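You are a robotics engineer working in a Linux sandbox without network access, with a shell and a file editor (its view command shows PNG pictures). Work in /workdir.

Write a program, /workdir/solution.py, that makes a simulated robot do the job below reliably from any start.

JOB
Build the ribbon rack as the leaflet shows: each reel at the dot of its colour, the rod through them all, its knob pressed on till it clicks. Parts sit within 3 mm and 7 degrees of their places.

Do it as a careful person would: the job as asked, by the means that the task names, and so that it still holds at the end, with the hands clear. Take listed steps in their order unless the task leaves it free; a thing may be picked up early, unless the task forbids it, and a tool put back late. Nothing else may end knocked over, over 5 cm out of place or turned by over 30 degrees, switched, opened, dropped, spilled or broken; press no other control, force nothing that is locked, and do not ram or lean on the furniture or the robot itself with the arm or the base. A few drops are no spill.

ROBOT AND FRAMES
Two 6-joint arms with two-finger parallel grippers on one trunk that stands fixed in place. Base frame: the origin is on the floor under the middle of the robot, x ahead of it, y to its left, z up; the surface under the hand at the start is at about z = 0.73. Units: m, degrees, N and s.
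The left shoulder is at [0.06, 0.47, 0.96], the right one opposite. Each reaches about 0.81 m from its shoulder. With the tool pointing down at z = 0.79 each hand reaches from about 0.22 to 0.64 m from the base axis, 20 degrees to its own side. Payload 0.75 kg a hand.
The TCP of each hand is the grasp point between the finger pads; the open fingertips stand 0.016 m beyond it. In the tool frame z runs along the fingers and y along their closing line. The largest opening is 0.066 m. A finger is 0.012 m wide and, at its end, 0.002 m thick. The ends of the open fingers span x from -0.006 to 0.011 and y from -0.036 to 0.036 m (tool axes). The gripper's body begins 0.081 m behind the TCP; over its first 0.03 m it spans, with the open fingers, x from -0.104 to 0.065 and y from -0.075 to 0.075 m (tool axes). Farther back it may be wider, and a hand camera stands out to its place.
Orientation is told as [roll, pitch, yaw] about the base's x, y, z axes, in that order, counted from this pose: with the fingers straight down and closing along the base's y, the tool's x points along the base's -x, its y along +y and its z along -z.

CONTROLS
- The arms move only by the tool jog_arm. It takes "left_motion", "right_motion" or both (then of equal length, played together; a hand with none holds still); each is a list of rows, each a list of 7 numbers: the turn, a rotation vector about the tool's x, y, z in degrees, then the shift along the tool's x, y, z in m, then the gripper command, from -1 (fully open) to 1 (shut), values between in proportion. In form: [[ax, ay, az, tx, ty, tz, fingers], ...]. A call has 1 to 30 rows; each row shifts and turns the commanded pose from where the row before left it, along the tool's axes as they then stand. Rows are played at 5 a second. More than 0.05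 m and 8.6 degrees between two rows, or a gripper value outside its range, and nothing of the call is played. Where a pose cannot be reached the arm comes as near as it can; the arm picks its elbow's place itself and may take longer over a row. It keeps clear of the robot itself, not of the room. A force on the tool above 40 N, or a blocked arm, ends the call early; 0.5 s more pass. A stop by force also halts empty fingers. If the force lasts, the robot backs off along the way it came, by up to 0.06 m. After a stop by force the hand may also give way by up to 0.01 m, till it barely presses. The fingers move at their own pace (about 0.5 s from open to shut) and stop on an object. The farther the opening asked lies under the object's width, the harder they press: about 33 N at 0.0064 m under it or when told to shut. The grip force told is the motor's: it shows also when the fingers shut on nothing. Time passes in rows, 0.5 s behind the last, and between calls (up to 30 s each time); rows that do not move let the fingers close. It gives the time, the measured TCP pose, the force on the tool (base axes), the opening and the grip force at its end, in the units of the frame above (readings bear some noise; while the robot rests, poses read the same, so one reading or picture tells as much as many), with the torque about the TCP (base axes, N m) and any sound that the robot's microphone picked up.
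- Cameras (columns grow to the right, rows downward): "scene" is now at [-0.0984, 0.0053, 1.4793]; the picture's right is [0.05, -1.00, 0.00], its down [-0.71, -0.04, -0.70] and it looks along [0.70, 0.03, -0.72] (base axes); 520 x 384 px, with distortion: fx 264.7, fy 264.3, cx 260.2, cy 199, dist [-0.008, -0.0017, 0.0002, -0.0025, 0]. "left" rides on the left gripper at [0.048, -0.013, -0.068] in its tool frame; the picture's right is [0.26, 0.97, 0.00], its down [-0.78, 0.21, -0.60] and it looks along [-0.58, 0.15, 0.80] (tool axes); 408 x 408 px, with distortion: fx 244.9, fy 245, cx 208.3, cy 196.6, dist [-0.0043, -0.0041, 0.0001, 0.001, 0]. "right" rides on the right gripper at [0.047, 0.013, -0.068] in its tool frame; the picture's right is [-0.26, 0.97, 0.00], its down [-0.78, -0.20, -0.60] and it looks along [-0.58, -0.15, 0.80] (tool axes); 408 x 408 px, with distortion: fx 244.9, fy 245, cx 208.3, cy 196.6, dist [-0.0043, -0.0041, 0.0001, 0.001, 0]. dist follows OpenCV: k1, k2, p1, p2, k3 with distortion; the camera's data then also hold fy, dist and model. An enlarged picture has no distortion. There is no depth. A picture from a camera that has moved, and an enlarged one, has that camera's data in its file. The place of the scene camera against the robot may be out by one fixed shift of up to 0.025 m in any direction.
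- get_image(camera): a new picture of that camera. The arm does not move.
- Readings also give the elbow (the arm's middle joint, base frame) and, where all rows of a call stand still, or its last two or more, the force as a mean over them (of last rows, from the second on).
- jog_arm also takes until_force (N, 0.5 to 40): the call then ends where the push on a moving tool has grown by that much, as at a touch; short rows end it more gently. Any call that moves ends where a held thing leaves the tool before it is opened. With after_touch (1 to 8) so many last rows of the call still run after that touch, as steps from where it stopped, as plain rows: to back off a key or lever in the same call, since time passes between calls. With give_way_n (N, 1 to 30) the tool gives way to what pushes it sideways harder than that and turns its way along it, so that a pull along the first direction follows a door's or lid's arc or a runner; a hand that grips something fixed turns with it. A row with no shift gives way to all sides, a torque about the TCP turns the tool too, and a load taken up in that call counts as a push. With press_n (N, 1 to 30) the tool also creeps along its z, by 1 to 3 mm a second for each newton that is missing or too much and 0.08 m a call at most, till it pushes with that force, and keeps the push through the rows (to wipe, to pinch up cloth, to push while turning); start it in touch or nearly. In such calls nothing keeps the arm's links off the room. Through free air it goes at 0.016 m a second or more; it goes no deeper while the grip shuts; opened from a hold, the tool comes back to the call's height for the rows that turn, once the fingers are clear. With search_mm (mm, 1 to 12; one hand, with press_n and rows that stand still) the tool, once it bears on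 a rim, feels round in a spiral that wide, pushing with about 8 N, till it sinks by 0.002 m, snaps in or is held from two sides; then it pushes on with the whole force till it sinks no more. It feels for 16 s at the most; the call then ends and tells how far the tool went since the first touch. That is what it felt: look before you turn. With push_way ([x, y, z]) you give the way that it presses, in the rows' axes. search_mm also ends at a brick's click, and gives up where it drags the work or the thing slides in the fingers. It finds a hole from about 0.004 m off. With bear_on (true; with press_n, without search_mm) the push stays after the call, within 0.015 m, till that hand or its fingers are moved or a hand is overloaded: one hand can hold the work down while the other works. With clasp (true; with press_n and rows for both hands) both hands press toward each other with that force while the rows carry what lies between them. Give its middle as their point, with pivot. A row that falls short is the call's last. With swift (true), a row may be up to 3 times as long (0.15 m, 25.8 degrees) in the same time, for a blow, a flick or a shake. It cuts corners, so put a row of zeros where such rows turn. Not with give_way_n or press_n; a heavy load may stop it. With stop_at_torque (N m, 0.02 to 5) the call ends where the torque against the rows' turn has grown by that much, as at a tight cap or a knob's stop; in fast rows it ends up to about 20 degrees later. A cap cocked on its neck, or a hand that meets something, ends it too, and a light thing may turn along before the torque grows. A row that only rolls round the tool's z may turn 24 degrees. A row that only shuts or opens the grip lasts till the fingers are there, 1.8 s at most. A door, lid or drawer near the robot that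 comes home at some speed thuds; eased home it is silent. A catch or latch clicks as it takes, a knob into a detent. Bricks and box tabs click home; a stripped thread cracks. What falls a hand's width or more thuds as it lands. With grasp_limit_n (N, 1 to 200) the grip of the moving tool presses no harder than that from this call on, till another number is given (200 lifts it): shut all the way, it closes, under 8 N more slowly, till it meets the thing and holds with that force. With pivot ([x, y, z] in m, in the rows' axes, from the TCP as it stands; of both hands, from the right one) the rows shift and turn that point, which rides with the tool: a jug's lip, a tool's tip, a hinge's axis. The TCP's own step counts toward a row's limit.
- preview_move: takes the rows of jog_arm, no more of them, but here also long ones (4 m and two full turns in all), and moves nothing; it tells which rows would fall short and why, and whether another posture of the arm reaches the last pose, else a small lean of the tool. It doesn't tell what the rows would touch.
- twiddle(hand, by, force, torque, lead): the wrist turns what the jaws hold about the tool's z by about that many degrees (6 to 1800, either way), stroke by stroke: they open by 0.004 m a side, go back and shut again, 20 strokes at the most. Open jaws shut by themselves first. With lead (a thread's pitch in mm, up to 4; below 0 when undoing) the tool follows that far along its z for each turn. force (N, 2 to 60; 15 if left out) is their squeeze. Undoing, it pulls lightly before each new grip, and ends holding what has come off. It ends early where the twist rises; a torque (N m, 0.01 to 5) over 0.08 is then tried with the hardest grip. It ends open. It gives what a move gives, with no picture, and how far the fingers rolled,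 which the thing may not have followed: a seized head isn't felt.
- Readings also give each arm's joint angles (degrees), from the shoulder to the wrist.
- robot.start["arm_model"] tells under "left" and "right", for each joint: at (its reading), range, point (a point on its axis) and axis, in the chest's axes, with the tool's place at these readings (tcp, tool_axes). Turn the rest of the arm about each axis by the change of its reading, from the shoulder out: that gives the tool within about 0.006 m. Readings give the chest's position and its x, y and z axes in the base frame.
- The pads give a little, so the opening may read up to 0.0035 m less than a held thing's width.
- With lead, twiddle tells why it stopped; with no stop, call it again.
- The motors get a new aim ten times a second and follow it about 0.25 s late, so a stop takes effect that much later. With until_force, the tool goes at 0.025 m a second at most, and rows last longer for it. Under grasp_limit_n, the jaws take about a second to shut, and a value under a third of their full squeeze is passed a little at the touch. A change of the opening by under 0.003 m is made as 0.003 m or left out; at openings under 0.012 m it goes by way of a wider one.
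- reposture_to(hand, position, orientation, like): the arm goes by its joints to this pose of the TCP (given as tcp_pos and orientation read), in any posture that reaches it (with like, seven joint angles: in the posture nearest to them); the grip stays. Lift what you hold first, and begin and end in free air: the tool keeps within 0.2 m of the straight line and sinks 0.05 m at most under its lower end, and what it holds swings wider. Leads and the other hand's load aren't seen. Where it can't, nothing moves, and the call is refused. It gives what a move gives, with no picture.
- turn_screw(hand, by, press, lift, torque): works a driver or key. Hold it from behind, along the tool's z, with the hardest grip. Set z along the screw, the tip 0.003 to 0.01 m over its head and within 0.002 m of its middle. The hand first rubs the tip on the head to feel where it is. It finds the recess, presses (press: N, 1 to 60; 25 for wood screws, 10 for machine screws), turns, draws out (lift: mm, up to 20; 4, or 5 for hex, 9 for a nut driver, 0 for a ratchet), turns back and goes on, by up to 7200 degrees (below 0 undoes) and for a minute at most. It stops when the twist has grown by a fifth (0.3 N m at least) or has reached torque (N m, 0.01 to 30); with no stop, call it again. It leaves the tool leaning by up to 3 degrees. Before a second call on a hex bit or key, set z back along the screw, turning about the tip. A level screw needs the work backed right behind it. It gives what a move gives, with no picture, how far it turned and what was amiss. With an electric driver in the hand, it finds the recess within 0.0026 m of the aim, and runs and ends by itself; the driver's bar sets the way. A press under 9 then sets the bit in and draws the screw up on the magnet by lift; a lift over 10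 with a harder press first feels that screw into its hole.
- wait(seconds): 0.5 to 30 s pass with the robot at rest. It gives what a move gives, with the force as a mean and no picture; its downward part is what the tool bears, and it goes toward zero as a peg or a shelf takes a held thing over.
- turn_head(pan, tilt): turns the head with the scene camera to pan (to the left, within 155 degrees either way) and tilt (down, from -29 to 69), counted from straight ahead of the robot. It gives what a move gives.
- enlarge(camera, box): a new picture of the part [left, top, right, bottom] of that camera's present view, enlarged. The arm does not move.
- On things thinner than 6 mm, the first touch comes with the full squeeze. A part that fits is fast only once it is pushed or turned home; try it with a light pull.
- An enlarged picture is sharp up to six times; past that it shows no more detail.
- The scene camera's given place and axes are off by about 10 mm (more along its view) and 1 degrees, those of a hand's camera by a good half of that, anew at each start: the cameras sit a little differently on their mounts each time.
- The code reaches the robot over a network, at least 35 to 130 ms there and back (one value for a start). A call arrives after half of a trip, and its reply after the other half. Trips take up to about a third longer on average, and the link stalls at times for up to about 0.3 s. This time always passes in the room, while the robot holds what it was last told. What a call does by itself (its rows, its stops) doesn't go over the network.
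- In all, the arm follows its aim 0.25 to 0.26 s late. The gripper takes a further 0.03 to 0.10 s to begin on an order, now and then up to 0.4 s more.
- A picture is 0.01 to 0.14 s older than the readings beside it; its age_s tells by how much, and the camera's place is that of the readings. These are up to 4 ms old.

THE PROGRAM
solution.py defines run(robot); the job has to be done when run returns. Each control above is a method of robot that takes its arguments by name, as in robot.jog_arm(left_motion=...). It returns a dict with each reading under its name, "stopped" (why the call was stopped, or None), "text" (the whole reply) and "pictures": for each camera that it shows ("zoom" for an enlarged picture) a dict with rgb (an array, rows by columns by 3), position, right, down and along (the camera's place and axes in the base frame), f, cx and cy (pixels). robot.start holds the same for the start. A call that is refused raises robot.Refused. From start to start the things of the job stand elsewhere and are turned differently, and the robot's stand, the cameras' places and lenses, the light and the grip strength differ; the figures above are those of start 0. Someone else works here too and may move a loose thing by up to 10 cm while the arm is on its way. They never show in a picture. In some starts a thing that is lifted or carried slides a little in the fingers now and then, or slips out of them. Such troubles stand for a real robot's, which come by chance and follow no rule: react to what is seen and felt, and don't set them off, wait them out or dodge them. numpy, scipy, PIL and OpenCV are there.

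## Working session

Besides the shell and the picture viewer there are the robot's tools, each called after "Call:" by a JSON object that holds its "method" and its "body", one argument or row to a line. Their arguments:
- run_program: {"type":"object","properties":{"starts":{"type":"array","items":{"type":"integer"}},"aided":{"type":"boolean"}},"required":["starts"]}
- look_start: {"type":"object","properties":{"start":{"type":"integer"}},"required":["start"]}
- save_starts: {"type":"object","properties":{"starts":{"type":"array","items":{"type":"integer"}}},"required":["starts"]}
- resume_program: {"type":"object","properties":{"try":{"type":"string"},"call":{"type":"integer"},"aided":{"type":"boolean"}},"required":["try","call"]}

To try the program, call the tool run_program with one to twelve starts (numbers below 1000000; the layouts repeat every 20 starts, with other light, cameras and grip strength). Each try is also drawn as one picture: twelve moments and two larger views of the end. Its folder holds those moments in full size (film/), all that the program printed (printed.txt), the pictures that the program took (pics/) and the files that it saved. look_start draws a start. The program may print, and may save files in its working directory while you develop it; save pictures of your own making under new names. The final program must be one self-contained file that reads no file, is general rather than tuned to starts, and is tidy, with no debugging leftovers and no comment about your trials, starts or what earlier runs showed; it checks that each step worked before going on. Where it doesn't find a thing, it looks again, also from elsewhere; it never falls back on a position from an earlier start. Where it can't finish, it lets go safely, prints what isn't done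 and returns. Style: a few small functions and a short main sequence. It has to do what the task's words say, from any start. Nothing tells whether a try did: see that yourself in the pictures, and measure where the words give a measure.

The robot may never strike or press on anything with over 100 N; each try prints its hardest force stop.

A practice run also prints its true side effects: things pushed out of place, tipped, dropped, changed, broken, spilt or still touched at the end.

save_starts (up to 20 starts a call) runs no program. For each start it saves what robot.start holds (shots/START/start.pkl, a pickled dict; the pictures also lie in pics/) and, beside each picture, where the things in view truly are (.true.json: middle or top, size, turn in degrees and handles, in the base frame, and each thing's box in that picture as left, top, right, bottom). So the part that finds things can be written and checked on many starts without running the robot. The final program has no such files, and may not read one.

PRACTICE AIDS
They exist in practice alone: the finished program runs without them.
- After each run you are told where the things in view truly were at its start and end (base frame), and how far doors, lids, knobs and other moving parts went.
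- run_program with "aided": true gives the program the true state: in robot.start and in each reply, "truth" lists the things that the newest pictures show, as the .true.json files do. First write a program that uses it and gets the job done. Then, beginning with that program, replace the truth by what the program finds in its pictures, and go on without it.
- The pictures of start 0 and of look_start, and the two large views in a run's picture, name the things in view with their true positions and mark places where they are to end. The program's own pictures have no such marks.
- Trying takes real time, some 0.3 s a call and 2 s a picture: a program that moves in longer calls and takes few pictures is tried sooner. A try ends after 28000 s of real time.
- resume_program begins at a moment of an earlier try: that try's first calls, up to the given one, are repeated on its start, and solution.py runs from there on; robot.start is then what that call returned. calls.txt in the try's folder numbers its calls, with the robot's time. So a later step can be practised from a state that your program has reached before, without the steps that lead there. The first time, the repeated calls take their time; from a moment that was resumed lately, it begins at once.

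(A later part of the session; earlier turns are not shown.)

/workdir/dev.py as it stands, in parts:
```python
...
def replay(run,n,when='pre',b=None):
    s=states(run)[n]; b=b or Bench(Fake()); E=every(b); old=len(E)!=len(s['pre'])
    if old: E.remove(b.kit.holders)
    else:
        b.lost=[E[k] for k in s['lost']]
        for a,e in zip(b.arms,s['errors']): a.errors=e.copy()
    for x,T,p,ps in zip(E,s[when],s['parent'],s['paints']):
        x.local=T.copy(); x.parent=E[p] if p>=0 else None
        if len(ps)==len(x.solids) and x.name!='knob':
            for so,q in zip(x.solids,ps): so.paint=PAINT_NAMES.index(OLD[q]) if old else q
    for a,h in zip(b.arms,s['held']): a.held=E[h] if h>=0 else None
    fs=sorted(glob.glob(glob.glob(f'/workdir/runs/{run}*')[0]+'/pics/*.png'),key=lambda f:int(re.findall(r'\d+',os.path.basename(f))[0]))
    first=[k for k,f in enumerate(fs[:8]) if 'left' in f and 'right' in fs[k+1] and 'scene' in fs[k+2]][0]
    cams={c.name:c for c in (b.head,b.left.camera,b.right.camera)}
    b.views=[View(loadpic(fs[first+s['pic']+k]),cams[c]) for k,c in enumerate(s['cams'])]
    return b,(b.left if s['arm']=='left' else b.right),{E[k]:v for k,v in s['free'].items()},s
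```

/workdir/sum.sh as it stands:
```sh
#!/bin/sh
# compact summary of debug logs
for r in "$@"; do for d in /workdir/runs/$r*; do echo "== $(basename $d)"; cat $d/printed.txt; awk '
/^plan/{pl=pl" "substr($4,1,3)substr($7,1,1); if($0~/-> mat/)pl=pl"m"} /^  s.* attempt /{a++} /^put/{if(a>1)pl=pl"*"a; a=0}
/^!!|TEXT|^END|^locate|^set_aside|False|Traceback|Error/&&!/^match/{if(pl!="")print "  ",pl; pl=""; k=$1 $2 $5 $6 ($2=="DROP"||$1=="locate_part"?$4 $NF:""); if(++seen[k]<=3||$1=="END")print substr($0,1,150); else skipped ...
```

Call:
{"method": "run_program", "body": {
  "starts": [63,72,75,40,48,49,51,53]
}}

```text
start 63: the program ran to its end; ended at 1279 s after 1045 calls; force stops 0; side effects: none; picture: runs/040_start63/film.png
truly, at the start (base frame, m): ribbon rack base middle [0.547, -0.148, 0.759], turned 88.0 degrees; rack end middle [0.392, -0.369, 0.766], turned -90.0 degrees; rack end middle [0.392, -0.459, 0.766], turned -90.0 degrees; rack divider middle [0.557, -0.319, 0.766], turned -90.0 degrees; rack divider middle [0.557, -0.367, 0.766], turned -90.0 degrees; rack divider middle [0.557, -0.415, 0.766], turned -90.0 degrees; rack divider middle [0.557, -0.463, 0.766], turned -90.0 degrees; rack divider middle [0.557, -0.511, 0.766], turned -90.0 degrees; ribbon reel middle [0.422, 0.186, 0.767], turned 0.0 degrees; ribbon reel middle [0.547, 0.111, 0.767], turned 0.0 degrees; ribbon reel middle [0.422, 0.261, 0.767], turned 0.0 degrees; ribbon reel middle [0.547, 0.261, 0.767], turned 0.0 degrees; ribbon reel middle [0.422, 0.111, 0.767], turned 0.0 degrees; ribbon reel middle [0.547, 0.186, 0.767], turned 0.0 degrees; reel rod middle [0.411, -0.12, 0.755], turned 180.0 degrees; guide rail middle [0.364, -0.119, 0.75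], turned -90.0 degrees
truly, at the end (base frame, m): ribbon rack base middle [0.518, -0.134, 0.759], turned 89.0 degrees; rack end middle [0.519, -0.032, 0.786], turned -91.0 degrees; rack end middle [0.516, -0.236, 0.786], turned -91.0 degrees; rack divider middle [0.519, -0.066, 0.786], turned -91.0 degrees; rack divider middle [0.518, -0.1, 0.786], turned -91.0 degrees; rack divider middle [0.518, -0.134, 0.786], turned -91.0 degrees; rack divider middle [0.517, -0.168, 0.786], turned -91.0 degrees; rack divider middle [0.517, -0.202, 0.786], turned -91.0 degrees; ribbon reel middle [0.517, -0.219, 0.799], turned -1.0 degrees; ribbon reel middle [0.517, -0.185, 0.799], turned -4.0 degrees; ribbon reel middle [0.518, -0.151, 0.799], turned -1.0 degrees; ribbon reel middle [0.519, -0.117, 0.799], turned 179.0 degrees; ribbon reel middle [0.517, -0.082, 0.799], turned 179.0 degrees; ribbon reel middle [0.519, -0.049, 0.799], turned -1.0 degrees; reel rod middle [0.518, -0.132, 0.798], turned 179.0 degrees; guide rail middle [0.567, -0.134, 0.787], turned -91.0 degrees

start 72: the program ran to its end; ended at 1188 s after 882 calls; force stops 0; side effects: none; picture: runs/040_start72/film.png
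truly, at the start (base frame, m): ribbon rack base middle [0.504, 0.026, 0.759], turned -103.0 degrees; rack end middle [0.339, -0.226, 0.766], turned -91.0 degrees; rack end middle [0.338, -0.316, 0.766], turned -91.0 degrees; rack divider middle [0.505, -0.179, 0.766], turned -91.0 degrees; rack divider middle [0.505, -0.227, 0.766], turned -91.0 degrees; rack divider middle [0.504, -0.275, 0.766], turned -91.0 degrees; rack divider middle [0.503, -0.323, 0.766], turned -91.0 degrees; rack divider middle [0.502, -0.371, 0.766], turned -91.0 degrees; ribbon reel middle [0.378, 0.329, 0.767], turned -1.0 degrees; ribbon reel middle [0.501, 0.252, 0.767], turned -1.0 degrees; ribbon reel middle [0.379, 0.403, 0.767], turned -1.0 degrees; ribbon reel middle [0.504, 0.401, 0.767], turned -1.0 degrees; ribbon reel middle [0.376, 0.254, 0.767], turned -1.0 degrees; ribbon reel middle [0.503, 0.327, 0.767], turned -1.0 degrees; reel rod middle [0.362, 0.023, 0.755], turned 179.0 degrees; guide rail middle [0.316, 0.024, 0.75], turned -91.0 degrees
truly, at the end (base frame, m): ribbon rack base middle [0.467, 0.027, 0.759], turned -93.0 degrees; rack end middle [0.473, 0.128, 0.786], turned -93.0 degrees; rack end middle [0.462, -0.075, 0.786], turned 87.0 degrees; rack divider middle [0.471, 0.095, 0.786], turned -93.0 degrees; rack divider middle [0.469, 0.061, 0.786], turned -93.0 degrees; rack divider middle [0.467, 0.027, 0.786], turned -93.0 degrees; rack divider middle [0.465, -0.007, 0.786], turned -93.0 degrees; rack divider middle [0.464, -0.041, 0.786], turned -93.0 degrees; ribbon reel middle [0.472, 0.111, 0.799], turned 177.0 degrees; ribbon reel middle [0.469, 0.076, 0.799], turned -3.0 degrees; ribbon reel middle [0.468, 0.043, 0.799], turned 177.0 degrees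; ribbon reel middle [0.467, 0.009, 0.799], turned -3.0 degrees; ribbon reel middle [0.464, -0.025, 0.799], turned -3.0 degrees; ribbon reel middle [0.462, -0.058, 0.799], turned -3.0 degrees; reel rod middle [0.467, 0.025, 0.798], turned 177.0 degrees; guide rail middle [0.517, 0.024, 0.787], turned -93.0 degrees

start 75: the program ran to its end; ended at 1221 s after 995 calls; force stops 0; side effects: none; picture: runs/040_start75/film.png
truly, at the start (base frame, m): ribbon rack base middle [0.553, -0.004, 0.759], turned -87.0 degrees; rack end middle [0.403, -0.303, 0.766], turned -89.0 degrees; rack end middle [0.404, -0.393, 0.766], turned -89.0 degrees; rack divider middle [0.567, -0.252, 0.766], turned -89.0 degrees; rack divider middle [0.568, -0.3, 0.766], turned -89.0 degrees; rack divider middle [0.569, -0.348, 0.766], turned -89.0 degrees; rack divider middle [0.569, -0.396, 0.766], turned -89.0 degrees; rack divider middle [0.57, -0.444, 0.766], turned -89.0 degrees; ribbon reel middle [0.426, 0.252, 0.767], turned 1.0 degrees; ribbon reel middle [0.552, 0.178, 0.767], turned 1.0 degrees; ribbon reel middle [0.425, 0.327, 0.767], turned 1.0 degrees; ribbon reel middle [0.55, 0.328, 0.767], turned 1.0 degrees; ribbon reel middle [0.427, 0.177, 0.767], turned 1.0 degrees; ribbon reel middle [0.551, 0.253, 0.767], turned 1.0 degrees; reel rod middle [0.419, -0.054, 0.755], turned -179.0 degrees; guide rail middle [0.372, -0.054, 0.75], turned -89.0 degrees
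truly, at the end (base frame, m): ribbon rack base middle [0.524, -0.039, 0.759], turned -89.0 degrees; rack end middle [0.522, 0.063, 0.786], turned -89.0 degrees; rack end middle [0.526, -0.141, 0.786], turned -88.0 degrees; rack divider middle [0.523, 0.029, 0.786], turned -89.0 degrees; rack divider middle [0.523, -0.005, 0.786], turned -89.0 degrees; rack divider middle [0.524, -0.039, 0.786], turned -89.0 degrees; rack divider middle [0.525, -0.073, 0.786], turned -89.0 degrees; rack divider middle [0.525, -0.106, 0.786], turned -89.0 degrees; ribbon reel middle [0.522, 0.044, 0.799], turned 1.0 degrees; ribbon reel middle [0.524, 0.012, 0.799], turned 1.0 degrees; ribbon reel middle [0.525, -0.022, 0.799], turned 1.0 degrees; ribbon reel middle [0.525, -0.056, 0.799], turned 1.0 degrees; ribbon reel middle [0.526, -0.089, 0.799], turned 1.0 degrees; ribbon reel middle [0.525, -0.121, 0.799], turned 1.0 degrees; reel rod middle [0.524, -0.041, 0.798], turned -179.0 degrees; guide rail middle [0.574, -0.038, 0.787], turned -89.0 degrees

start 40: the program ran to its end; ended at 1244 s after 912 calls; force stops 0; side effects: none; picture: runs/040_start40/film.png
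truly, at the start (base frame, m): ribbon rack base middle [0.581, 0.029, 0.759], turned -94.0 degrees; rack end middle [0.402, -0.253, 0.766], turned -90.0 degrees; rack end middle [0.401, -0.343, 0.766], turned -90.0 degrees; rack divider middle [0.567, -0.204, 0.766], turned -90.0 degrees; rack divider middle [0.567, -0.252, 0.766], turned -90.0 degrees; rack divider middle [0.566, -0.3, 0.766], turned -90.0 degrees; rack divider middle [0.566, -0.348, 0.766], turned -90.0 degrees; rack divider middle [0.566, -0.396, 0.766], turned -90.0 degrees; ribbon reel middle [0.435, 0.302, 0.767], turned 0.0 degrees; ribbon reel middle [0.56, 0.226, 0.767], turned 0.0 degrees; ribbon reel middle [0.436, 0.377, 0.767], turned 0.0 degrees; ribbon reel middle [0.561, 0.376, 0.767], turned 0.0 degrees; ribbon reel middle [0.435, 0.227, 0.767], turned 0.0 degrees; ribbon reel middle [0.56, 0.301, 0.767], turned 0.0 degrees; reel rod middle [0.423, -0.004, 0.755], turned 180.0 degrees; guide rail middle [0.376, -0.003, 0.75], turned -90.0 degrees
truly, at the end (base frame, m): ribbon rack base middle [0.534, 0.015, 0.759], turned -90.0 degrees; rack end middle [0.535, 0.117, 0.786], turned -90.0 degrees; rack end middle [0.535, -0.087, 0.786], turned 90.0 degrees; rack divider middle [0.535, 0.083, 0.786], turned -90.0 degrees; rack divider middle [0.535, 0.049, 0.786], turned -90.0 degrees; rack divider middle [0.535, 0.016, 0.786], turned -90.0 degrees; rack divider middle [0.535, -0.019, 0.786], turned -90.0 degrees; rack divider middle [0.535, -0.053, 0.786], turned -90.0 degrees; ribbon reel middle [0.534, 0.099, 0.799], turned 0.0 degrees; ribbon reel middle [0.535, 0.067, 0.799], turned 0.0 degrees; ribbon reel middle [0.535, 0.031, 0.799], turned 0.0 degrees; ribbon reel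 middle [0.533, -0.001, 0.799], turned 0.0 degrees; ribbon reel middle [0.535, -0.035, 0.799], turned 0.0 degrees; ribbon reel middle [0.535, -0.07, 0.799], turned 0.0 degrees; reel rod middle [0.534, 0.014, 0.798], turned -180.0 degrees; guide rail middle [0.584, 0.015, 0.787], turned -90.0 degrees

start 48: the program ran to its end; ended at 1159 s after 943 calls; force stops 0; side effects: none; picture: runs/040_start48/film.png
truly, at the start (base frame, m): ribbon rack base middle [0.53, -0.01, 0.759], turned -90.0 degrees; rack end middle [0.405, -0.26, 0.766], turned -90.0 degrees; rack end middle [0.405, -0.35, 0.766], turned -90.0 degrees; rack divider middle [0.57, -0.21, 0.766], turned -90.0 degrees; rack divider middle [0.57, -0.258, 0.766], turned -90.0 degrees; rack divider middle [0.57, -0.306, 0.766], turned -90.0 degrees; rack divider middle [0.57, -0.354, 0.766], turned -90.0 degrees; rack divider middle [0.57, -0.402, 0.766], turned -90.0 degrees; ribbon reel middle [0.434, 0.295, 0.767], turned 0.0 degrees; ribbon reel middle [0.559, 0.22, 0.767], turned 0.0 degrees; ribbon reel middle [0.434, 0.37, 0.767], turned 0.0 degrees; ribbon reel middle [0.559, 0.37, 0.767], turned 0.0 degrees; ribbon reel middle [0.434, 0.22, 0.767], turned 0.0 degrees; ribbon reel middle [0.559, 0.295, 0.767], turned 0.0 degrees; reel rod middle [0.424, -0.011, 0.755], turned -180.0 degrees; guide rail middle [0.377, -0.01, 0.75], turned -90.0 degrees
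truly, at the end (base frame, m): ribbon rack base middle [0.529, -0.009, 0.759], turned -90.0 degrees; rack end middle [0.53, 0.093, 0.786], turned -91.0 degrees; rack end middle [0.529, -0.11, 0.786], turned -90.0 degrees; rack divider middle [0.53, 0.059, 0.786], turned -90.0 degrees; rack divider middle [0.53, 0.025, 0.786], turned -90.0 degrees; rack divider middle [0.529, -0.008, 0.786], turned -90.0 degrees; rack divider middle [0.529, -0.042, 0.786], turned -90.0 degrees; rack divider middle [0.529, -0.077, 0.786], turned -90.0 degrees; ribbon reel middle [0.53, 0.076, 0.799], turned 0.0 degrees; ribbon reel middle [0.53, 0.042, 0.799], turned 0.0 degrees; ribbon reel middle [0.53, 0.007, 0.799], turned 0.0 degrees; ribbon reel middle [0.53, -0.027, 0.799], turned 0.0 degrees; ribbon reel middle [0.53, -0.06, 0.799], turned 0.0 degrees; ribbon reel middle [0.528, -0.093, 0.799], turned 0.0 degrees; reel rod middle [0.53, -0.01, 0.798], turned 180.0 degrees; guide rail middle [0.58, -0.009, 0.787], turned -90.0 degrees

start 49: the program ran to its end; ended at 1204 s after 914 calls; force stops 0; side effects: none; picture: runs/040_start49/film.png
truly, at the start (base frame, m): ribbon rack base middle [0.542, 0.099, 0.759], turned -74.0 degrees; rack end middle [0.408, -0.196, 0.766], turned -88.0 degrees; rack end middle [0.411, -0.285, 0.766], turned -88.0 degrees; rack divider middle [0.572, -0.141, 0.766], turned -88.0 degrees; rack divider middle [0.573, -0.189, 0.766], turned -88.0 degrees; rack divider middle [0.574, -0.237, 0.766], turned -88.0 degrees; rack divider middle [0.576, -0.285, 0.766], turned -88.0 degrees; rack divider middle [0.577, -0.333, 0.766], turned -88.0 degrees; ribbon reel middle [0.421, 0.36, 0.767], turned 2.0 degrees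; ribbon reel middle [0.548, 0.289, 0.767], turned 2.0 degrees; ribbon reel middle [0.419, 0.435, 0.767], turned 2.0 degrees; ribbon reel middle [0.544, 0.439, 0.767], turned 2.0 degrees; ribbon reel middle [0.424, 0.285, 0.767], turned 2.0 degrees; ribbon reel middle [0.546, 0.364, 0.767], turned 2.0 degrees; reel rod middle [0.42, 0.054, 0.755], turned -178.0 degrees; guide rail middle [0.373, 0.054, 0.75], turned -88.0 degrees
truly, at the end (base frame, m): ribbon rack base middle [0.52, 0.068, 0.759], turned -85.0 degrees; rack end middle [0.512, 0.169, 0.786], turned -85.0 degrees; rack end middle [0.528, -0.034, 0.786], turned 95.0 degrees; rack divider middle [0.514, 0.135, 0.786], turned -85.0 degrees; rack divider middle [0.517, 0.102, 0.786], turned -85.0 degrees; rack divider middle [0.52, 0.068, 0.786], turned -85.0 degrees; rack divider middle [0.523, 0.034, 0.786], turned -85.0 degrees; rack divider middle [0.525, 0.0, 0.786], turned -85.0 degrees; ribbon reel middle [0.513, 0.153, 0.799], turned -175.0 degrees; ribbon reel middle [0.516, 0.118, 0.799], turned 5.0 degrees; ribbon reel middle [0.519, 0.085, 0.799], turned 5.0 degrees; ribbon reel middle [0.522, 0.051, 0.799], turned 5.0 degrees; ribbon reel middle [0.525, 0.015, 0.799], turned 5.0 degrees; ribbon reel middle [0.526, -0.018, 0.799], turned 5.0 degrees; reel rod middle [0.52, 0.067, 0.798], turned -176.0 degrees; guide rail middle [0.57, 0.071, 0.787], turned -85.0 degrees

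start 51: the program ran to its end; ended at 1275 s after 1091 calls; force stops 0; side effects: none; picture: runs/040_start51/film.png
truly, at the start (base frame, m): ribbon rack base middle [0.531, -0.115, 0.759], turned -91.0 degrees; rack end middle [0.4, -0.362, 0.766], turned -91.0 degrees; rack end middle [0.398, -0.452, 0.766], turned -91.0 degrees; rack divider middle [0.566, -0.316, 0.766], turned -91.0 degrees; rack divider middle [0.565, -0.364, 0.766], turned -91.0 degrees; rack divider middle [0.564, -0.412, 0.766], turned -91.0 degrees; rack divider middle [0.562, -0.46, 0.766], turned -91.0 degrees; rack divider middle [0.561, -0.508, 0.766], turned -91.0 degrees; ribbon reel middle [0.442, 0.192, 0.767], turned -1.0 degrees; ribbon reel middle [0.565, 0.115, 0.767], turned -1.0 degrees; ribbon reel middle [0.444, 0.267, 0.767], turned -1.0 degrees; ribbon reel middle [0.569, 0.264, 0.767], turned -1.0 degrees; ribbon reel middle [0.44, 0.117, 0.767], turned -1.0 degrees; ribbon reel middle [0.567, 0.189, 0.767], turned -1.0 degrees; reel rod middle [0.425, -0.113, 0.755], turned 179.0 degrees; guide rail middle [0.378, -0.111, 0.75], turned -91.0 degrees
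truly, at the end (base frame, m): ribbon rack base middle [0.531, -0.115, 0.759], turned -91.0 degrees; rack end middle [0.533, -0.013, 0.786], turned -92.0 degrees; rack end middle [0.529, -0.217, 0.786], turned -92.0 degrees; rack divider middle [0.533, -0.047, 0.786], turned -91.0 degrees; rack divider middle [0.532, -0.081, 0.786], turned -91.0 degrees; rack divider middle [0.531, -0.115, 0.786], turned -91.0 degrees; rack divider middle [0.53, -0.149, 0.786], turned -91.0 degrees; rack divider middle [0.529, -0.183, 0.786], turned -91.0 degrees; ribbon reel middle [0.532, -0.032, 0.799], turned -1.0 degrees; ribbon reel middle [0.533, -0.063, 0.799], turned -1.0 degrees; ribbon reel middle [0.53, -0.098, 0.799], turned -1.0 degrees; ribbon reel middle [0.531, -0.132, 0.799], turned -1.0 degrees; ribbon reel middle [0.53, -0.164, 0.799], turned 179.0 degrees; ribbon reel middle [0.529, -0.198, 0.799], turned 179.0 degrees; reel rod middle [0.53, -0.117, 0.798], turned 179.0 degrees; guide rail middle [0.581, -0.117, 0.787], turned -91.0 degrees

start 53: the program ran to its end; ended at 1076 s after 891 calls; force stops 0; side effects: none; picture: runs/040_start53/film.png
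truly, at the start (base frame, m): ribbon rack base middle [0.525, -0.049, 0.759], turned -89.0 degrees; rack end middle [0.404, -0.301, 0.766], turned -89.0 degrees; rack end middle [0.406, -0.391, 0.766], turned -89.0 degrees; rack divider middle [0.568, -0.248, 0.766], turned -89.0 degrees; rack divider middle [0.569, -0.296, 0.766], turned -89.0 degrees; rack divider middle [0.57, -0.344, 0.766], turned -89.0 degrees; rack divider middle [0.571, -0.392, 0.766], turned -89.0 degrees; rack divider middle [0.572, -0.44, 0.766], turned -89.0 degrees; ribbon reel middle [0.424, 0.254, 0.767], turned 1.0 degrees; ribbon reel middle [0.551, 0.181, 0.767], turned 1.0 degrees; ribbon reel middle [0.423, 0.329, 0.767], turned 1.0 degrees; ribbon reel middle [0.548, 0.331, 0.767], turned 1.0 degrees; ribbon reel middle [0.426, 0.179, 0.767], turned 1.0 degrees; ribbon reel middle [0.549, 0.256, 0.767], turned 1.0 degrees; reel rod middle [0.419, -0.052, 0.755], turned -179.0 degrees; guide rail middle [0.372, -0.052, 0.75], turned -89.0 degrees
truly, at the end (base frame, m): ribbon rack base middle [0.525, -0.049, 0.759], turned -89.0 degrees; rack end middle [0.523, 0.053, 0.786], turned -89.0 degrees; rack end middle [0.527, -0.151, 0.786], turned -89.0 degrees; rack divider middle [0.524, 0.019, 0.786], turned -89.0 degrees; rack divider middle [0.525, -0.015, 0.786], turned -89.0 degrees; rack divider middle [0.525, -0.049, 0.786], turned -89.0 degrees; rack divider middle [0.526, -0.083, 0.786], turned -89.0 degrees; rack divider middle [0.526, -0.117, 0.786], turned -89.0 degrees; ribbon reel middle [0.523, 0.035, 0.799], turned 1.0 degrees; ribbon reel middle [0.525, 0.001, 0.799], turned 1.0 degrees; ribbon reel middle [0.525, -0.031, 0.799], turned 3.0 degrees; ribbon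 reel middle [0.526, -0.068, 0.799], turned 1.0 degrees; ribbon reel middle [0.527, -0.1, 0.799], turned 1.0 degrees; ribbon reel middle [0.526, -0.135, 0.799], turned 2.0 degrees; reel rod middle [0.525, -0.05, 0.798], turned -179.0 degrees; guide rail middle [0.575, -0.047, 0.787], turned -89.0 degrees
```

```bash
cd /workdir; ./sum.sh 040; for d in runs/040*; do grep -c "snap" $d/log.txt; done | xargs
```

```text
== 040_start40
    endr endl endr divr divl divr divl divr divr divr reel reel reel reel reel reel rodr knol
   TEXT 756 stopped in row 5 (left hand): the arm was blocked; the commanded pose is now the measured one
   TEXT 758 stopped in row 5 (left hand): the arm was blocked; the commanded pose is now the measured one
   TEXT 760 stopped in row 5 (right hand): the arm was blocked; the commanded pose is now the measured one
   TEXT 762 stopped in row 5 (right hand): the arm was blocked; the commanded pose is now the measured one
   TEXT 764 stopped in row 5 (right hand): the arm was blocked; the commanded pose is now the measured one
   TEXT 799 stopped in row 5 (left hand): the arm was blocked; the commanded pose is now the measured one
   TEXT 801 stopped in row 5 (left hand): the arm was blocked; the commanded pose is now the measured one
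   TEXT 803 stopped in row 5 (left hand): the arm was blocked; the commanded pose is now the measured one
   TEXT 805 heard: snap | stopped in row 5 (left hand): the arm was blocked; the commanded pose is now the measured one
   *2 rail rail
END c912 1774s
== 040_start48
    endr endl endr divr divl divr divl divr divr divr reel reer reel*3 reel*2 reel reel reel rodr knol
   TEXT 833 heard: snap
    rair rair
END c943 1600s
== 040_start49
    endr endl endr divr divl divr divl divr divl divr divr reel reel reel reel reel reel rodr knol
   TEXT 806 heard: snap
    rail rail
END c914 1628s
== 040_start51
    endr endr divr divr divr divr divr reel reer reer*2 reel reer reel*2 reer reel
!! put c698 1063s Stuck the reel would not go into its place
   *5
set_aside c719 1094s ok
locate_part c732 1121s reel mat [-73.9 166.4  28.1 125.3 125.4  -4.7] world middle [411.8  52.7 767.1]
    reer reel rodr knol
   TEXT 964 heard: snap
   *2 rair rair*2
END c1091 1847s
== 040_start53
    endr endl endr divr*2 divr divr divr divr reel reer reel reer reel reel reel reel rodr knol
   TEXT 783 heard: snap
    rair rair
END c891 1485s
== 040_start63
    endr endr divr divr divr divr divr reel reer reelm reer reel*2 reer reel*4 reer reer reel rodrm rodl knolm knor
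   TEXT 937 heard: snap
    rair rair
END c1045 1759s
== 040_start72
    endr endl endr divr divl divr divl divr divr divr reel reel reel reel reel reel rodr knol
   TEXT 771 heard: snap
    rair rail
END c882 1600s
== 040_start75
    endr endl endr divr divr divr divr divr reel reer reel reer reel reel reel reel rodr knol
   TEXT 852 stopped in row 5 (right hand): the arm was blocked (hand on something outside); the commanded pose is now the measured one
   TEXT 854 stopped in row 5 (right hand): the arm was blocked; the commanded pose is now the measured one
   TEXT 856 heard: snap | stopped in row 5 (right hand): the arm was blocked (hand on something outside); the commanded pose is now the measured one
   *2 rair rair
   TEXT 926 stopped in row 5 (right hand): the held thing left the tool; the commanded pose is now the measured one
!! put c926 1602s Missing rail
locate_part c939 1630s rail mat [-141.0   -0.1   10.7   -0.4    0.1 -179.7] world middle [325.5 -52.0 749.7]
    rair
END c995 1713s
2 2 2 2 2 2 2 2
```

View /workdir/runs/040_start63/film.png

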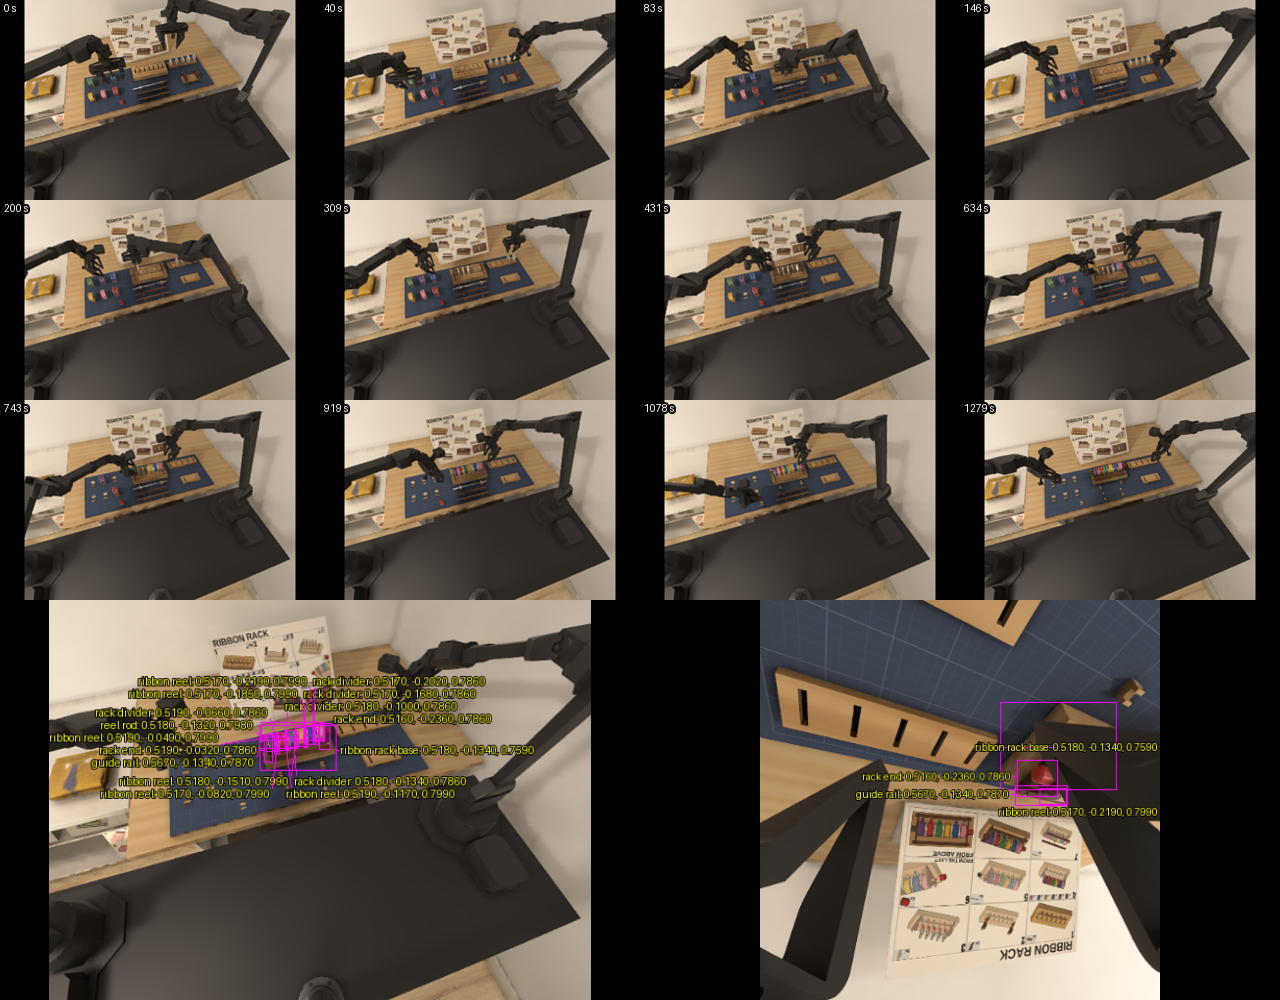

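```bash
cd /workdir && cat > ends.py <<'E'
"""montage of the last head close-up of each run: ends.py NNN"""
import sys,glob,json,re,os,cv2,numpy as np
ims=[]
for d in sorted(glob.glob('/workdir/runs/%s*'%sys.argv[1])):
    fs=sorted(glob.glob(d+'/pics/*.png'),key=lambda f:int(re.findall(r'\d+',os.path.basename(f))[0]))
    z=[f for f in fs if 'zoom' in f][-2]
    im=cv2.imread(z); im=cv2.resize(im,(400,400),interpolation=cv2.INTER_AREA)[60:330]
    cv2.putText(im,d.split('start')[1],(4,18),0,.6,(255,255,255),2); ims.append(im)
while len(ims)%4: ims.append(ims[0]*0)
cv2.imwrite('/workdir/pics/ends_%s.png'%sys.argv[1],np.vstack([np.hstack(ims[k:k+4]) for k in range(0,len(ims),4)]))
E
python3 ends.py 040; ls runs/040_start63/pics | tail -4; ls runs/040_start63/pics | wc -l; grep -n -A22 "^plan.*reel" runs/040_start63/log.txt | awk '/plan/||/put/||/grasp c/||/lower_reel|attempt|seated/' | cut -c1-190 | sed -n 28,62p
```

```text
991_zoom.json
991_zoom.png
992_zoom.json
992_zoom.png
890
148-  s106 c467 put r 0.78 | hand 0.7/0.1 | reel 1.0/0.4 (0.82 208) | base 0.1/0.0 (0.96 233)
149-put c467 736s [('reel', array([-0.0,  1.0, -0.1,  0.3,  0.3,  0.1]))] base [ 55.9 -14.4  -0.7]
150:plan c467 737s reel cost 10.9 left tilt 40 across 54 at [-0.0 -3.0  7.9] -> base [ 0.0 85.0 60.0  0.0  0.0  0.0]
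154-grasp c477 748s reel open 54.2 grip err [-0.6  1.0  0.8 -0.1 -0.0 -0.1]
156-  s111 c484 attempt l 0.93 | hand 0.9/0.1 | grasp 0.2/1.1 (0.93 482) | base 0.7/0.2 (0.95 289) miss [ 1.9  2.0 59.7  0.9  1.3 -0.3]
157-  s112 c487 lower_reel l 0.90 | hand 0.2/0.2 | grasp 0.1/0.7 (0.93 469) | base 0.3/0.1 (1.00 113) miss [ 1.5  3.1 44.3  0.7  0.7  0.1]
158-  s113 c497 lower_reel l 0.82 | hand 0.7/0.1 | grasp 0.2/0.5 (0.83 317) | base 0.1/0.1 (0.94 140) miss [ 1.5 -0.0 11.4  0.5  0.2  0.1]
159-  s114 c501 seated l 0.80 | hand 0.5/0.2 | grasp 0.1/0.2 (0.79 268) | base 0.1/0.0 (1.00 119) miss [ 4.9 -2.3  4.3 -0.5 -0.9 -0.1]
160-  s115 c505 attempt l 0.91 | hand 0.5/0.2 | grasp 0.1/0.4 (0.95 443) | base 0.3/0.0 (0.93 287) miss [ 0.8 -1.7 71.7 -1.0 -0.8  0.0]
161-  s116 c508 lower_reel l 0.87 | hand 0.6/0.1 | grasp 0.0/0.1 (0.93 441) | base 0.3/0.0 (0.98 107) miss [ 1.6 -2.7 55.7 -0.8 -0.7 -0.2]
162-  s117 c514 lower_reel l 0.79 | hand 0.3/0.2 | grasp 0.2/0.4 (0.86 328) | base 0.1/0.0 (0.98 146) miss [ 1.4 -0.1 14.2  0.1 -0.3  0.3]
163-  s118 c517 seated l 0.79 | hand 0.6/0.4 | grasp 0.1/0.2 (0.79 244) | base 0.0/0.0 (0.95 98) miss [ 0.1 -0.4 -0.0  0.1  0.4  0.2]
164-  s119 c521 put l 0.78 | hand 0.5/0.3 | reel 0.9/0.5 (0.73 260) | base 0.0/0.0 (0.98 153)
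165-put c521 819s [('reel', array([ 0.9, -0.2, -0.2,  0.2,  0.8, -0.0]))] base [ 56.0 -14.6  -0.7]
166:plan c521 820s reel cost 3.5 right tilt 15 across 54 at [0.0 0.5 8.5] -> base [  0.0 -17.0  60.0   0.0   0.0   0.0]
170-grasp c531 833s reel open 54.6 grip err [-0.9 -0.5  0.2  0.2  0.1 -0.2]
172-  s124 c538 attempt r 0.87 | hand 1.6/0.4 | grasp 0.1/0.5 (0.88 496) | base 0.4/0.2 (0.98 349) miss [ 3.2 -2.3 71.7  0.2  0.7 -0.2]
173-  s125 c541 lower_reel r 0.86 | hand 0.4/0.1 | grasp 0.1/0.7 (0.88 504) | base 0.3/0.0 (0.97 142) miss [-0.1  0.1 51.8  0.3  0.7  0.1]
174-  s126 c551 lower_reel r 0.82 | hand 0.5/0.1 | grasp 0.5/0.6 (0.76 387) | base 0.2/0.1 (0.99 212) miss [-0.3  0.6 13.2 -0.0  0.8 -0.3]
175-  s127 c554 seated r 0.77 | hand 0.2/0.1 | grasp 0.3/0.7 (0.74 258) | base 0.1/0.0 (0.99 193) miss [-0.3  0.3 -0.1  0.0  0.5  0.0]
176-  s128 c558 put r 0.82 | hand 0.5/0.1 | reel 1.2/0.2 (0.84 242) | base 0.1/0.0 (0.97 252)
177-put c558 875s [('reel', array([ 0.9,  0.4, -0.2,  0.3,  0.6,  0.0]))] base [ 56.0 -14.4  -0.7]
178:plan c558 875s reel cost 11.3 left tilt 40 across 54 at [-0.0 -3.0  7.9] -> base [ 0.0 85.0 60.0  0.0  0.0  0.0]
182-grasp c568 889s reel open 54.6 grip err [-0.9  0.5 -0.3 -0.3 -0.1 -0.0]
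184-  s133 c575 attempt l 0.90 | hand 1.3/0.1 | grasp 0.1/0.3 (0.89 480) | base 0.5/0.0 (0.97 234) miss [ 0.8  2.1 64.0  1.0 -0.7  0.2]
185-  s134 c578 lower_reel l 0.84 | hand 0.9/0.2 | grasp 0.1/0.4 (0.90 472) | base 0.3/0.1 (0.99 106) miss [ 0.3  0.4 47.6  0.7 -0.5 -0.3]
186-  s135 c584 seated l 0.88 | hand 0.6/0.2 | grasp 0.1/0.5 (0.90 453) | base 0.8/0.6 (0.86 79) miss [ 1.7 -2.9 41.8 -0.5 -1.0 -0.6]
187-  s136 c588 attempt l 0.93 | hand 0.5/0.2 | grasp 0.1/0.6 (0.92 458) | base 0.7/0.7 (0.97 234) miss [ 0.5 -0.1 67.4 -0.4 -1.2  0.4]
188-  s137 c591 lower_reel l 0.86 | hand 0.4/0.1 | grasp 0.2/1.0 (0.92 442) | base 0.3/0.1 (0.97 103) miss [ 1.4 -1.2 54.8 -0.1 -1.1 -0.2]
189-  s138 c597 lower_reel l 0.74 | hand 0.6/0.4 | grasp 0.1/0.7 (0.78 339) | base 0.2/0.1 (1.00 110) miss [ 1.4 -1.9 15.5 -0.1 -1.0 -0.3]
190-  s139 c601 seated l 0.71 | hand 0.3/0.4 | grasp 0.3/0.6 (0.70 265) | base 0.1/0.0 (0.96 106) miss [ 2.5 -1.9  2.4 -0.2 -0.6 -0.6]
191-  s140 c605 attempt l 0.90 | hand 0.6/0.3 | grasp 0.3/1.1 (0.94 426) | base 0.1/0.0 (0.95 256) miss [ 2.1 -1.2 72.2 -1.4 -2.0  0.8]
192-  s141 c608 lower_reel l 0.85 | hand 0.8/0.2 | grasp 0.1/0.5 (0.91 454) | base 0.4/0.5 (0.91 98) miss [ 2.3 -0.9 55.3 -0.3 -1.2 -0.1]
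193-  s142 c616 lower_reel l 0.73 | hand 0.6/0.4 | grasp 0.1/0.4 (0.80 313) | base 0.2/0.4 (0.97 116) miss [-1.9  0.9  6.5  0.7  0.3  0.0]
194-  s143 c620 seated l 0.72 | hand 0.3/0.3 | grasp 0.5/0.5 (0.73 274) | base 0.0/0.0 (0.97 104) miss [ 2.6 -1.8  2.9 -0.4 -0.4 -0.8]
```

View /workdir/pics/ends_040.png

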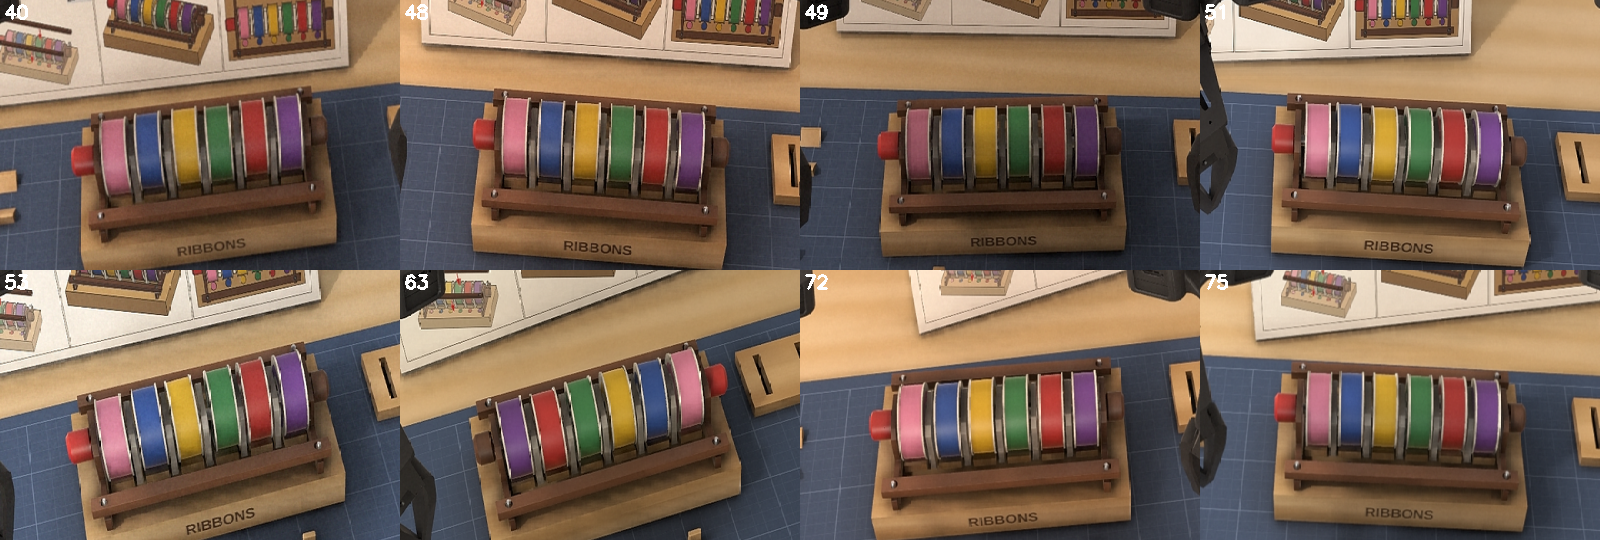

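```bash
cd /workdir && for s in 48 51; do echo == $s; awk '/^plan.*reel/{buf=$0; n=0; next} /^plan/{buf=""} buf!=""&&/miss/{buf=buf"\n   "$1" "$2" "$3" "substr($0,index($0,"miss"))} /attempt/{n++} /^put|^!!/{if(n>1&&buf!="")print buf; buf=""}' runs/040_start$s/log.txt | cut -c1-110; done
```

```text
== 48
plan c456 730s reel cost 7.6 left tilt 32 across 54 at [0.0 6.6 5.3] -> base [  0.0 -51.0  60.0   0.0   0.0   
   s112 c475 attempt miss [-2.2  1.9 66.7  0.7  0.4  0.1]
   s113 c478 lower_reel miss [-0.2  0.4 47.8  0.3  0.3  0.2]
   s114 c487 seated miss [ 1.6  0.2 39.9 -0.5 -0.2  0.2]
   s115 c491 attempt miss [-0.2  0.9 63.4  0.6  0.5 -0.2]
   s116 c494 lower_reel miss [ 0.9 -0.9 55.1 -0.2  0.1 -0.0]
   s117 c502 seated miss [ 0.2 -0.6 38.2 -0.2 -0.1  0.1]
   s118 c506 attempt miss [-0.4 -0.1 65.1 -0.1  0.6 -0.3]
   s119 c509 lower_reel miss [ 1.4  0.2 55.3 -0.1  0.3  0.2]
   s120 c515 lower_reel miss [-0.8 -0.1 12.5  0.2  0.4  0.2]
   s121 c518 seated miss [ 0.5  0.2  0.4 -0.2  0.1 -0.1]
plan c522 833s reel cost 5.4 left tilt 24 across 54 at [-0.0 -0.7  8.4] -> base [  0.0 -17.0  60.0   0.0   0.0
   s127 c550 attempt miss [ 6.5  0.8 52.7 -5.3 -0.9 -3.0]
   s128 c553 lower_reel miss [ 3.4  2.4 46.7  1.2 -0.8  0.0]
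   s129 c562 seated miss [ 1.2 -4.2 41.2 -1.4 -1.1 -0.4]
   s130 c566 attempt miss [-0.3  1.0 65.1  0.1  0.3 -0.1]
   s131 c569 lower_reel miss [ 1.0  0.6 50.6  0.4 -0.5 -0.1]
   s132 c579 lower_reel miss [ 1.1 -2.0 15.4 -0.5 -0.1 -0.0]
   s133 c583 seated miss [ 1.1 -0.6  1.2 -0.2 -0.2  0.0]
== 51
plan c384 571s reel cost 6.3 right tilt 32 across 54 at [-0.0 -1.9  8.3] -> base [  0.0 -51.0  60.0   0.0   0.
   s091 c404 attempt miss [-0.2  0.5 70.6  1.8  0.6 -0.1]
   s092 c407 lower_reel miss [-1.2  2.2 51.7  1.4  0.4  0.2]
   s093 c416 seated miss [-0.1  4.4 41.5  1.4 -0.2  0.2]
   s094 c420 attempt miss [-1.1  1.0 65.0  0.3  0.5 -0.3]
   s095 c423 lower_reel miss [ 0.1  2.5 51.3  0.7  0.4  0.0]
   s096 c429 lower_reel miss [ 0.7  1.5 12.8  0.1 -0.2 -0.2]
   s097 c432 seated miss [-0.4  2.1  0.9  0.5 -0.0  0.5]
plan c516 755s reel cost 11.1 left tilt 40 across 54 at [-0.0 -3.0  7.9] -> base [ 0.0 51.0 60.0  0.0  0.0  0.
   s121 c534 attempt miss [ 0.2  4.0 59.2  1.2  0.0 -0.4]
   s122 c537 lower_reel miss [ 1.3  1.6 46.0  1.0 -0.7  0.1]
   s123 c546 seated miss [ 2.1 -2.6 41.7 -0.9 -1.5  0.3]
   s124 c550 attempt miss [-1.4  0.1 63.4  0.3 -1.3 -0.4]
   s125 c553 lower_reel miss [-1.6 -1.7 52.8 -0.2 -0.9 -0.3]
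   s126 c563 lower_reel miss [-0.8  0.1  9.0  0.5  0.1 -0.1]
   s127 c566 seated miss [-0.4  0.1 -0.2 -0.3 -0.1 -0.0]
plan c607 898s reel cost 8.4 left tilt 40 across 54 at [-0.0 -3.0  7.9] -> base [ 0.0 51.0 60.0  0.0  0.0  0.0
   s142 c627 attempt miss [ 1.7  2.5 66.3  0.9  0.4 -0.1]
   s143 c630 lower_reel miss [ 2.6  1.2 49.5  0.8  0.3  0.2]
   s144 c640 lower_reel miss [-0.2 -0.7 13.1  0.4  0.9 -0.1]
   s145 c644 seated miss [ 2.6 -0.4  1.5 -1.0 -0.0  0.7]
   s146 c648 attempt miss [-1.8  0.3 64.5  0.5  1.0 -1.0]
   s147 c651 lower_reel miss [ 1.0  0.3 51.4 -0.0  0.5 -0.1]
   s148 c656 lower_reel miss [-1.8  1.0  9.7  0.8  0.7 -0.2]
   s149 c660 seated miss [ 2.9 -0.2  1.6 -0.8 -0.2  0.4]
   s150 c664 attempt miss [-1.3  0.2 63.8  0.1 -0.1 -0.6]
   s151 c667 lower_reel miss [ 0.3 -1.5 54.8 -0.3 -0.4 -0.4]
   s152 c672 lower_reel miss [ 0.2 -1.2 12.2  0.2 -0.1 -0.2]
   s153 c676 seated miss [ 1.7 -0.4  2.4 -0.6 -0.2  0.1]
   s154 c680 attempt miss [-1.1  0.4 62.6  0.2  0.0 -0.1]
   s155 c683 lower_reel miss [-0.4 -1.1 52.9  0.0 -0.0 -0.1]
   s156 c693 lower_reel miss [ 1.5 -0.2 15.0  0.9 -0.3 -0.1]
   s157 c697 seated miss [ 2.5  0.5  1.8 -1.2 -0.1  0.8]
```

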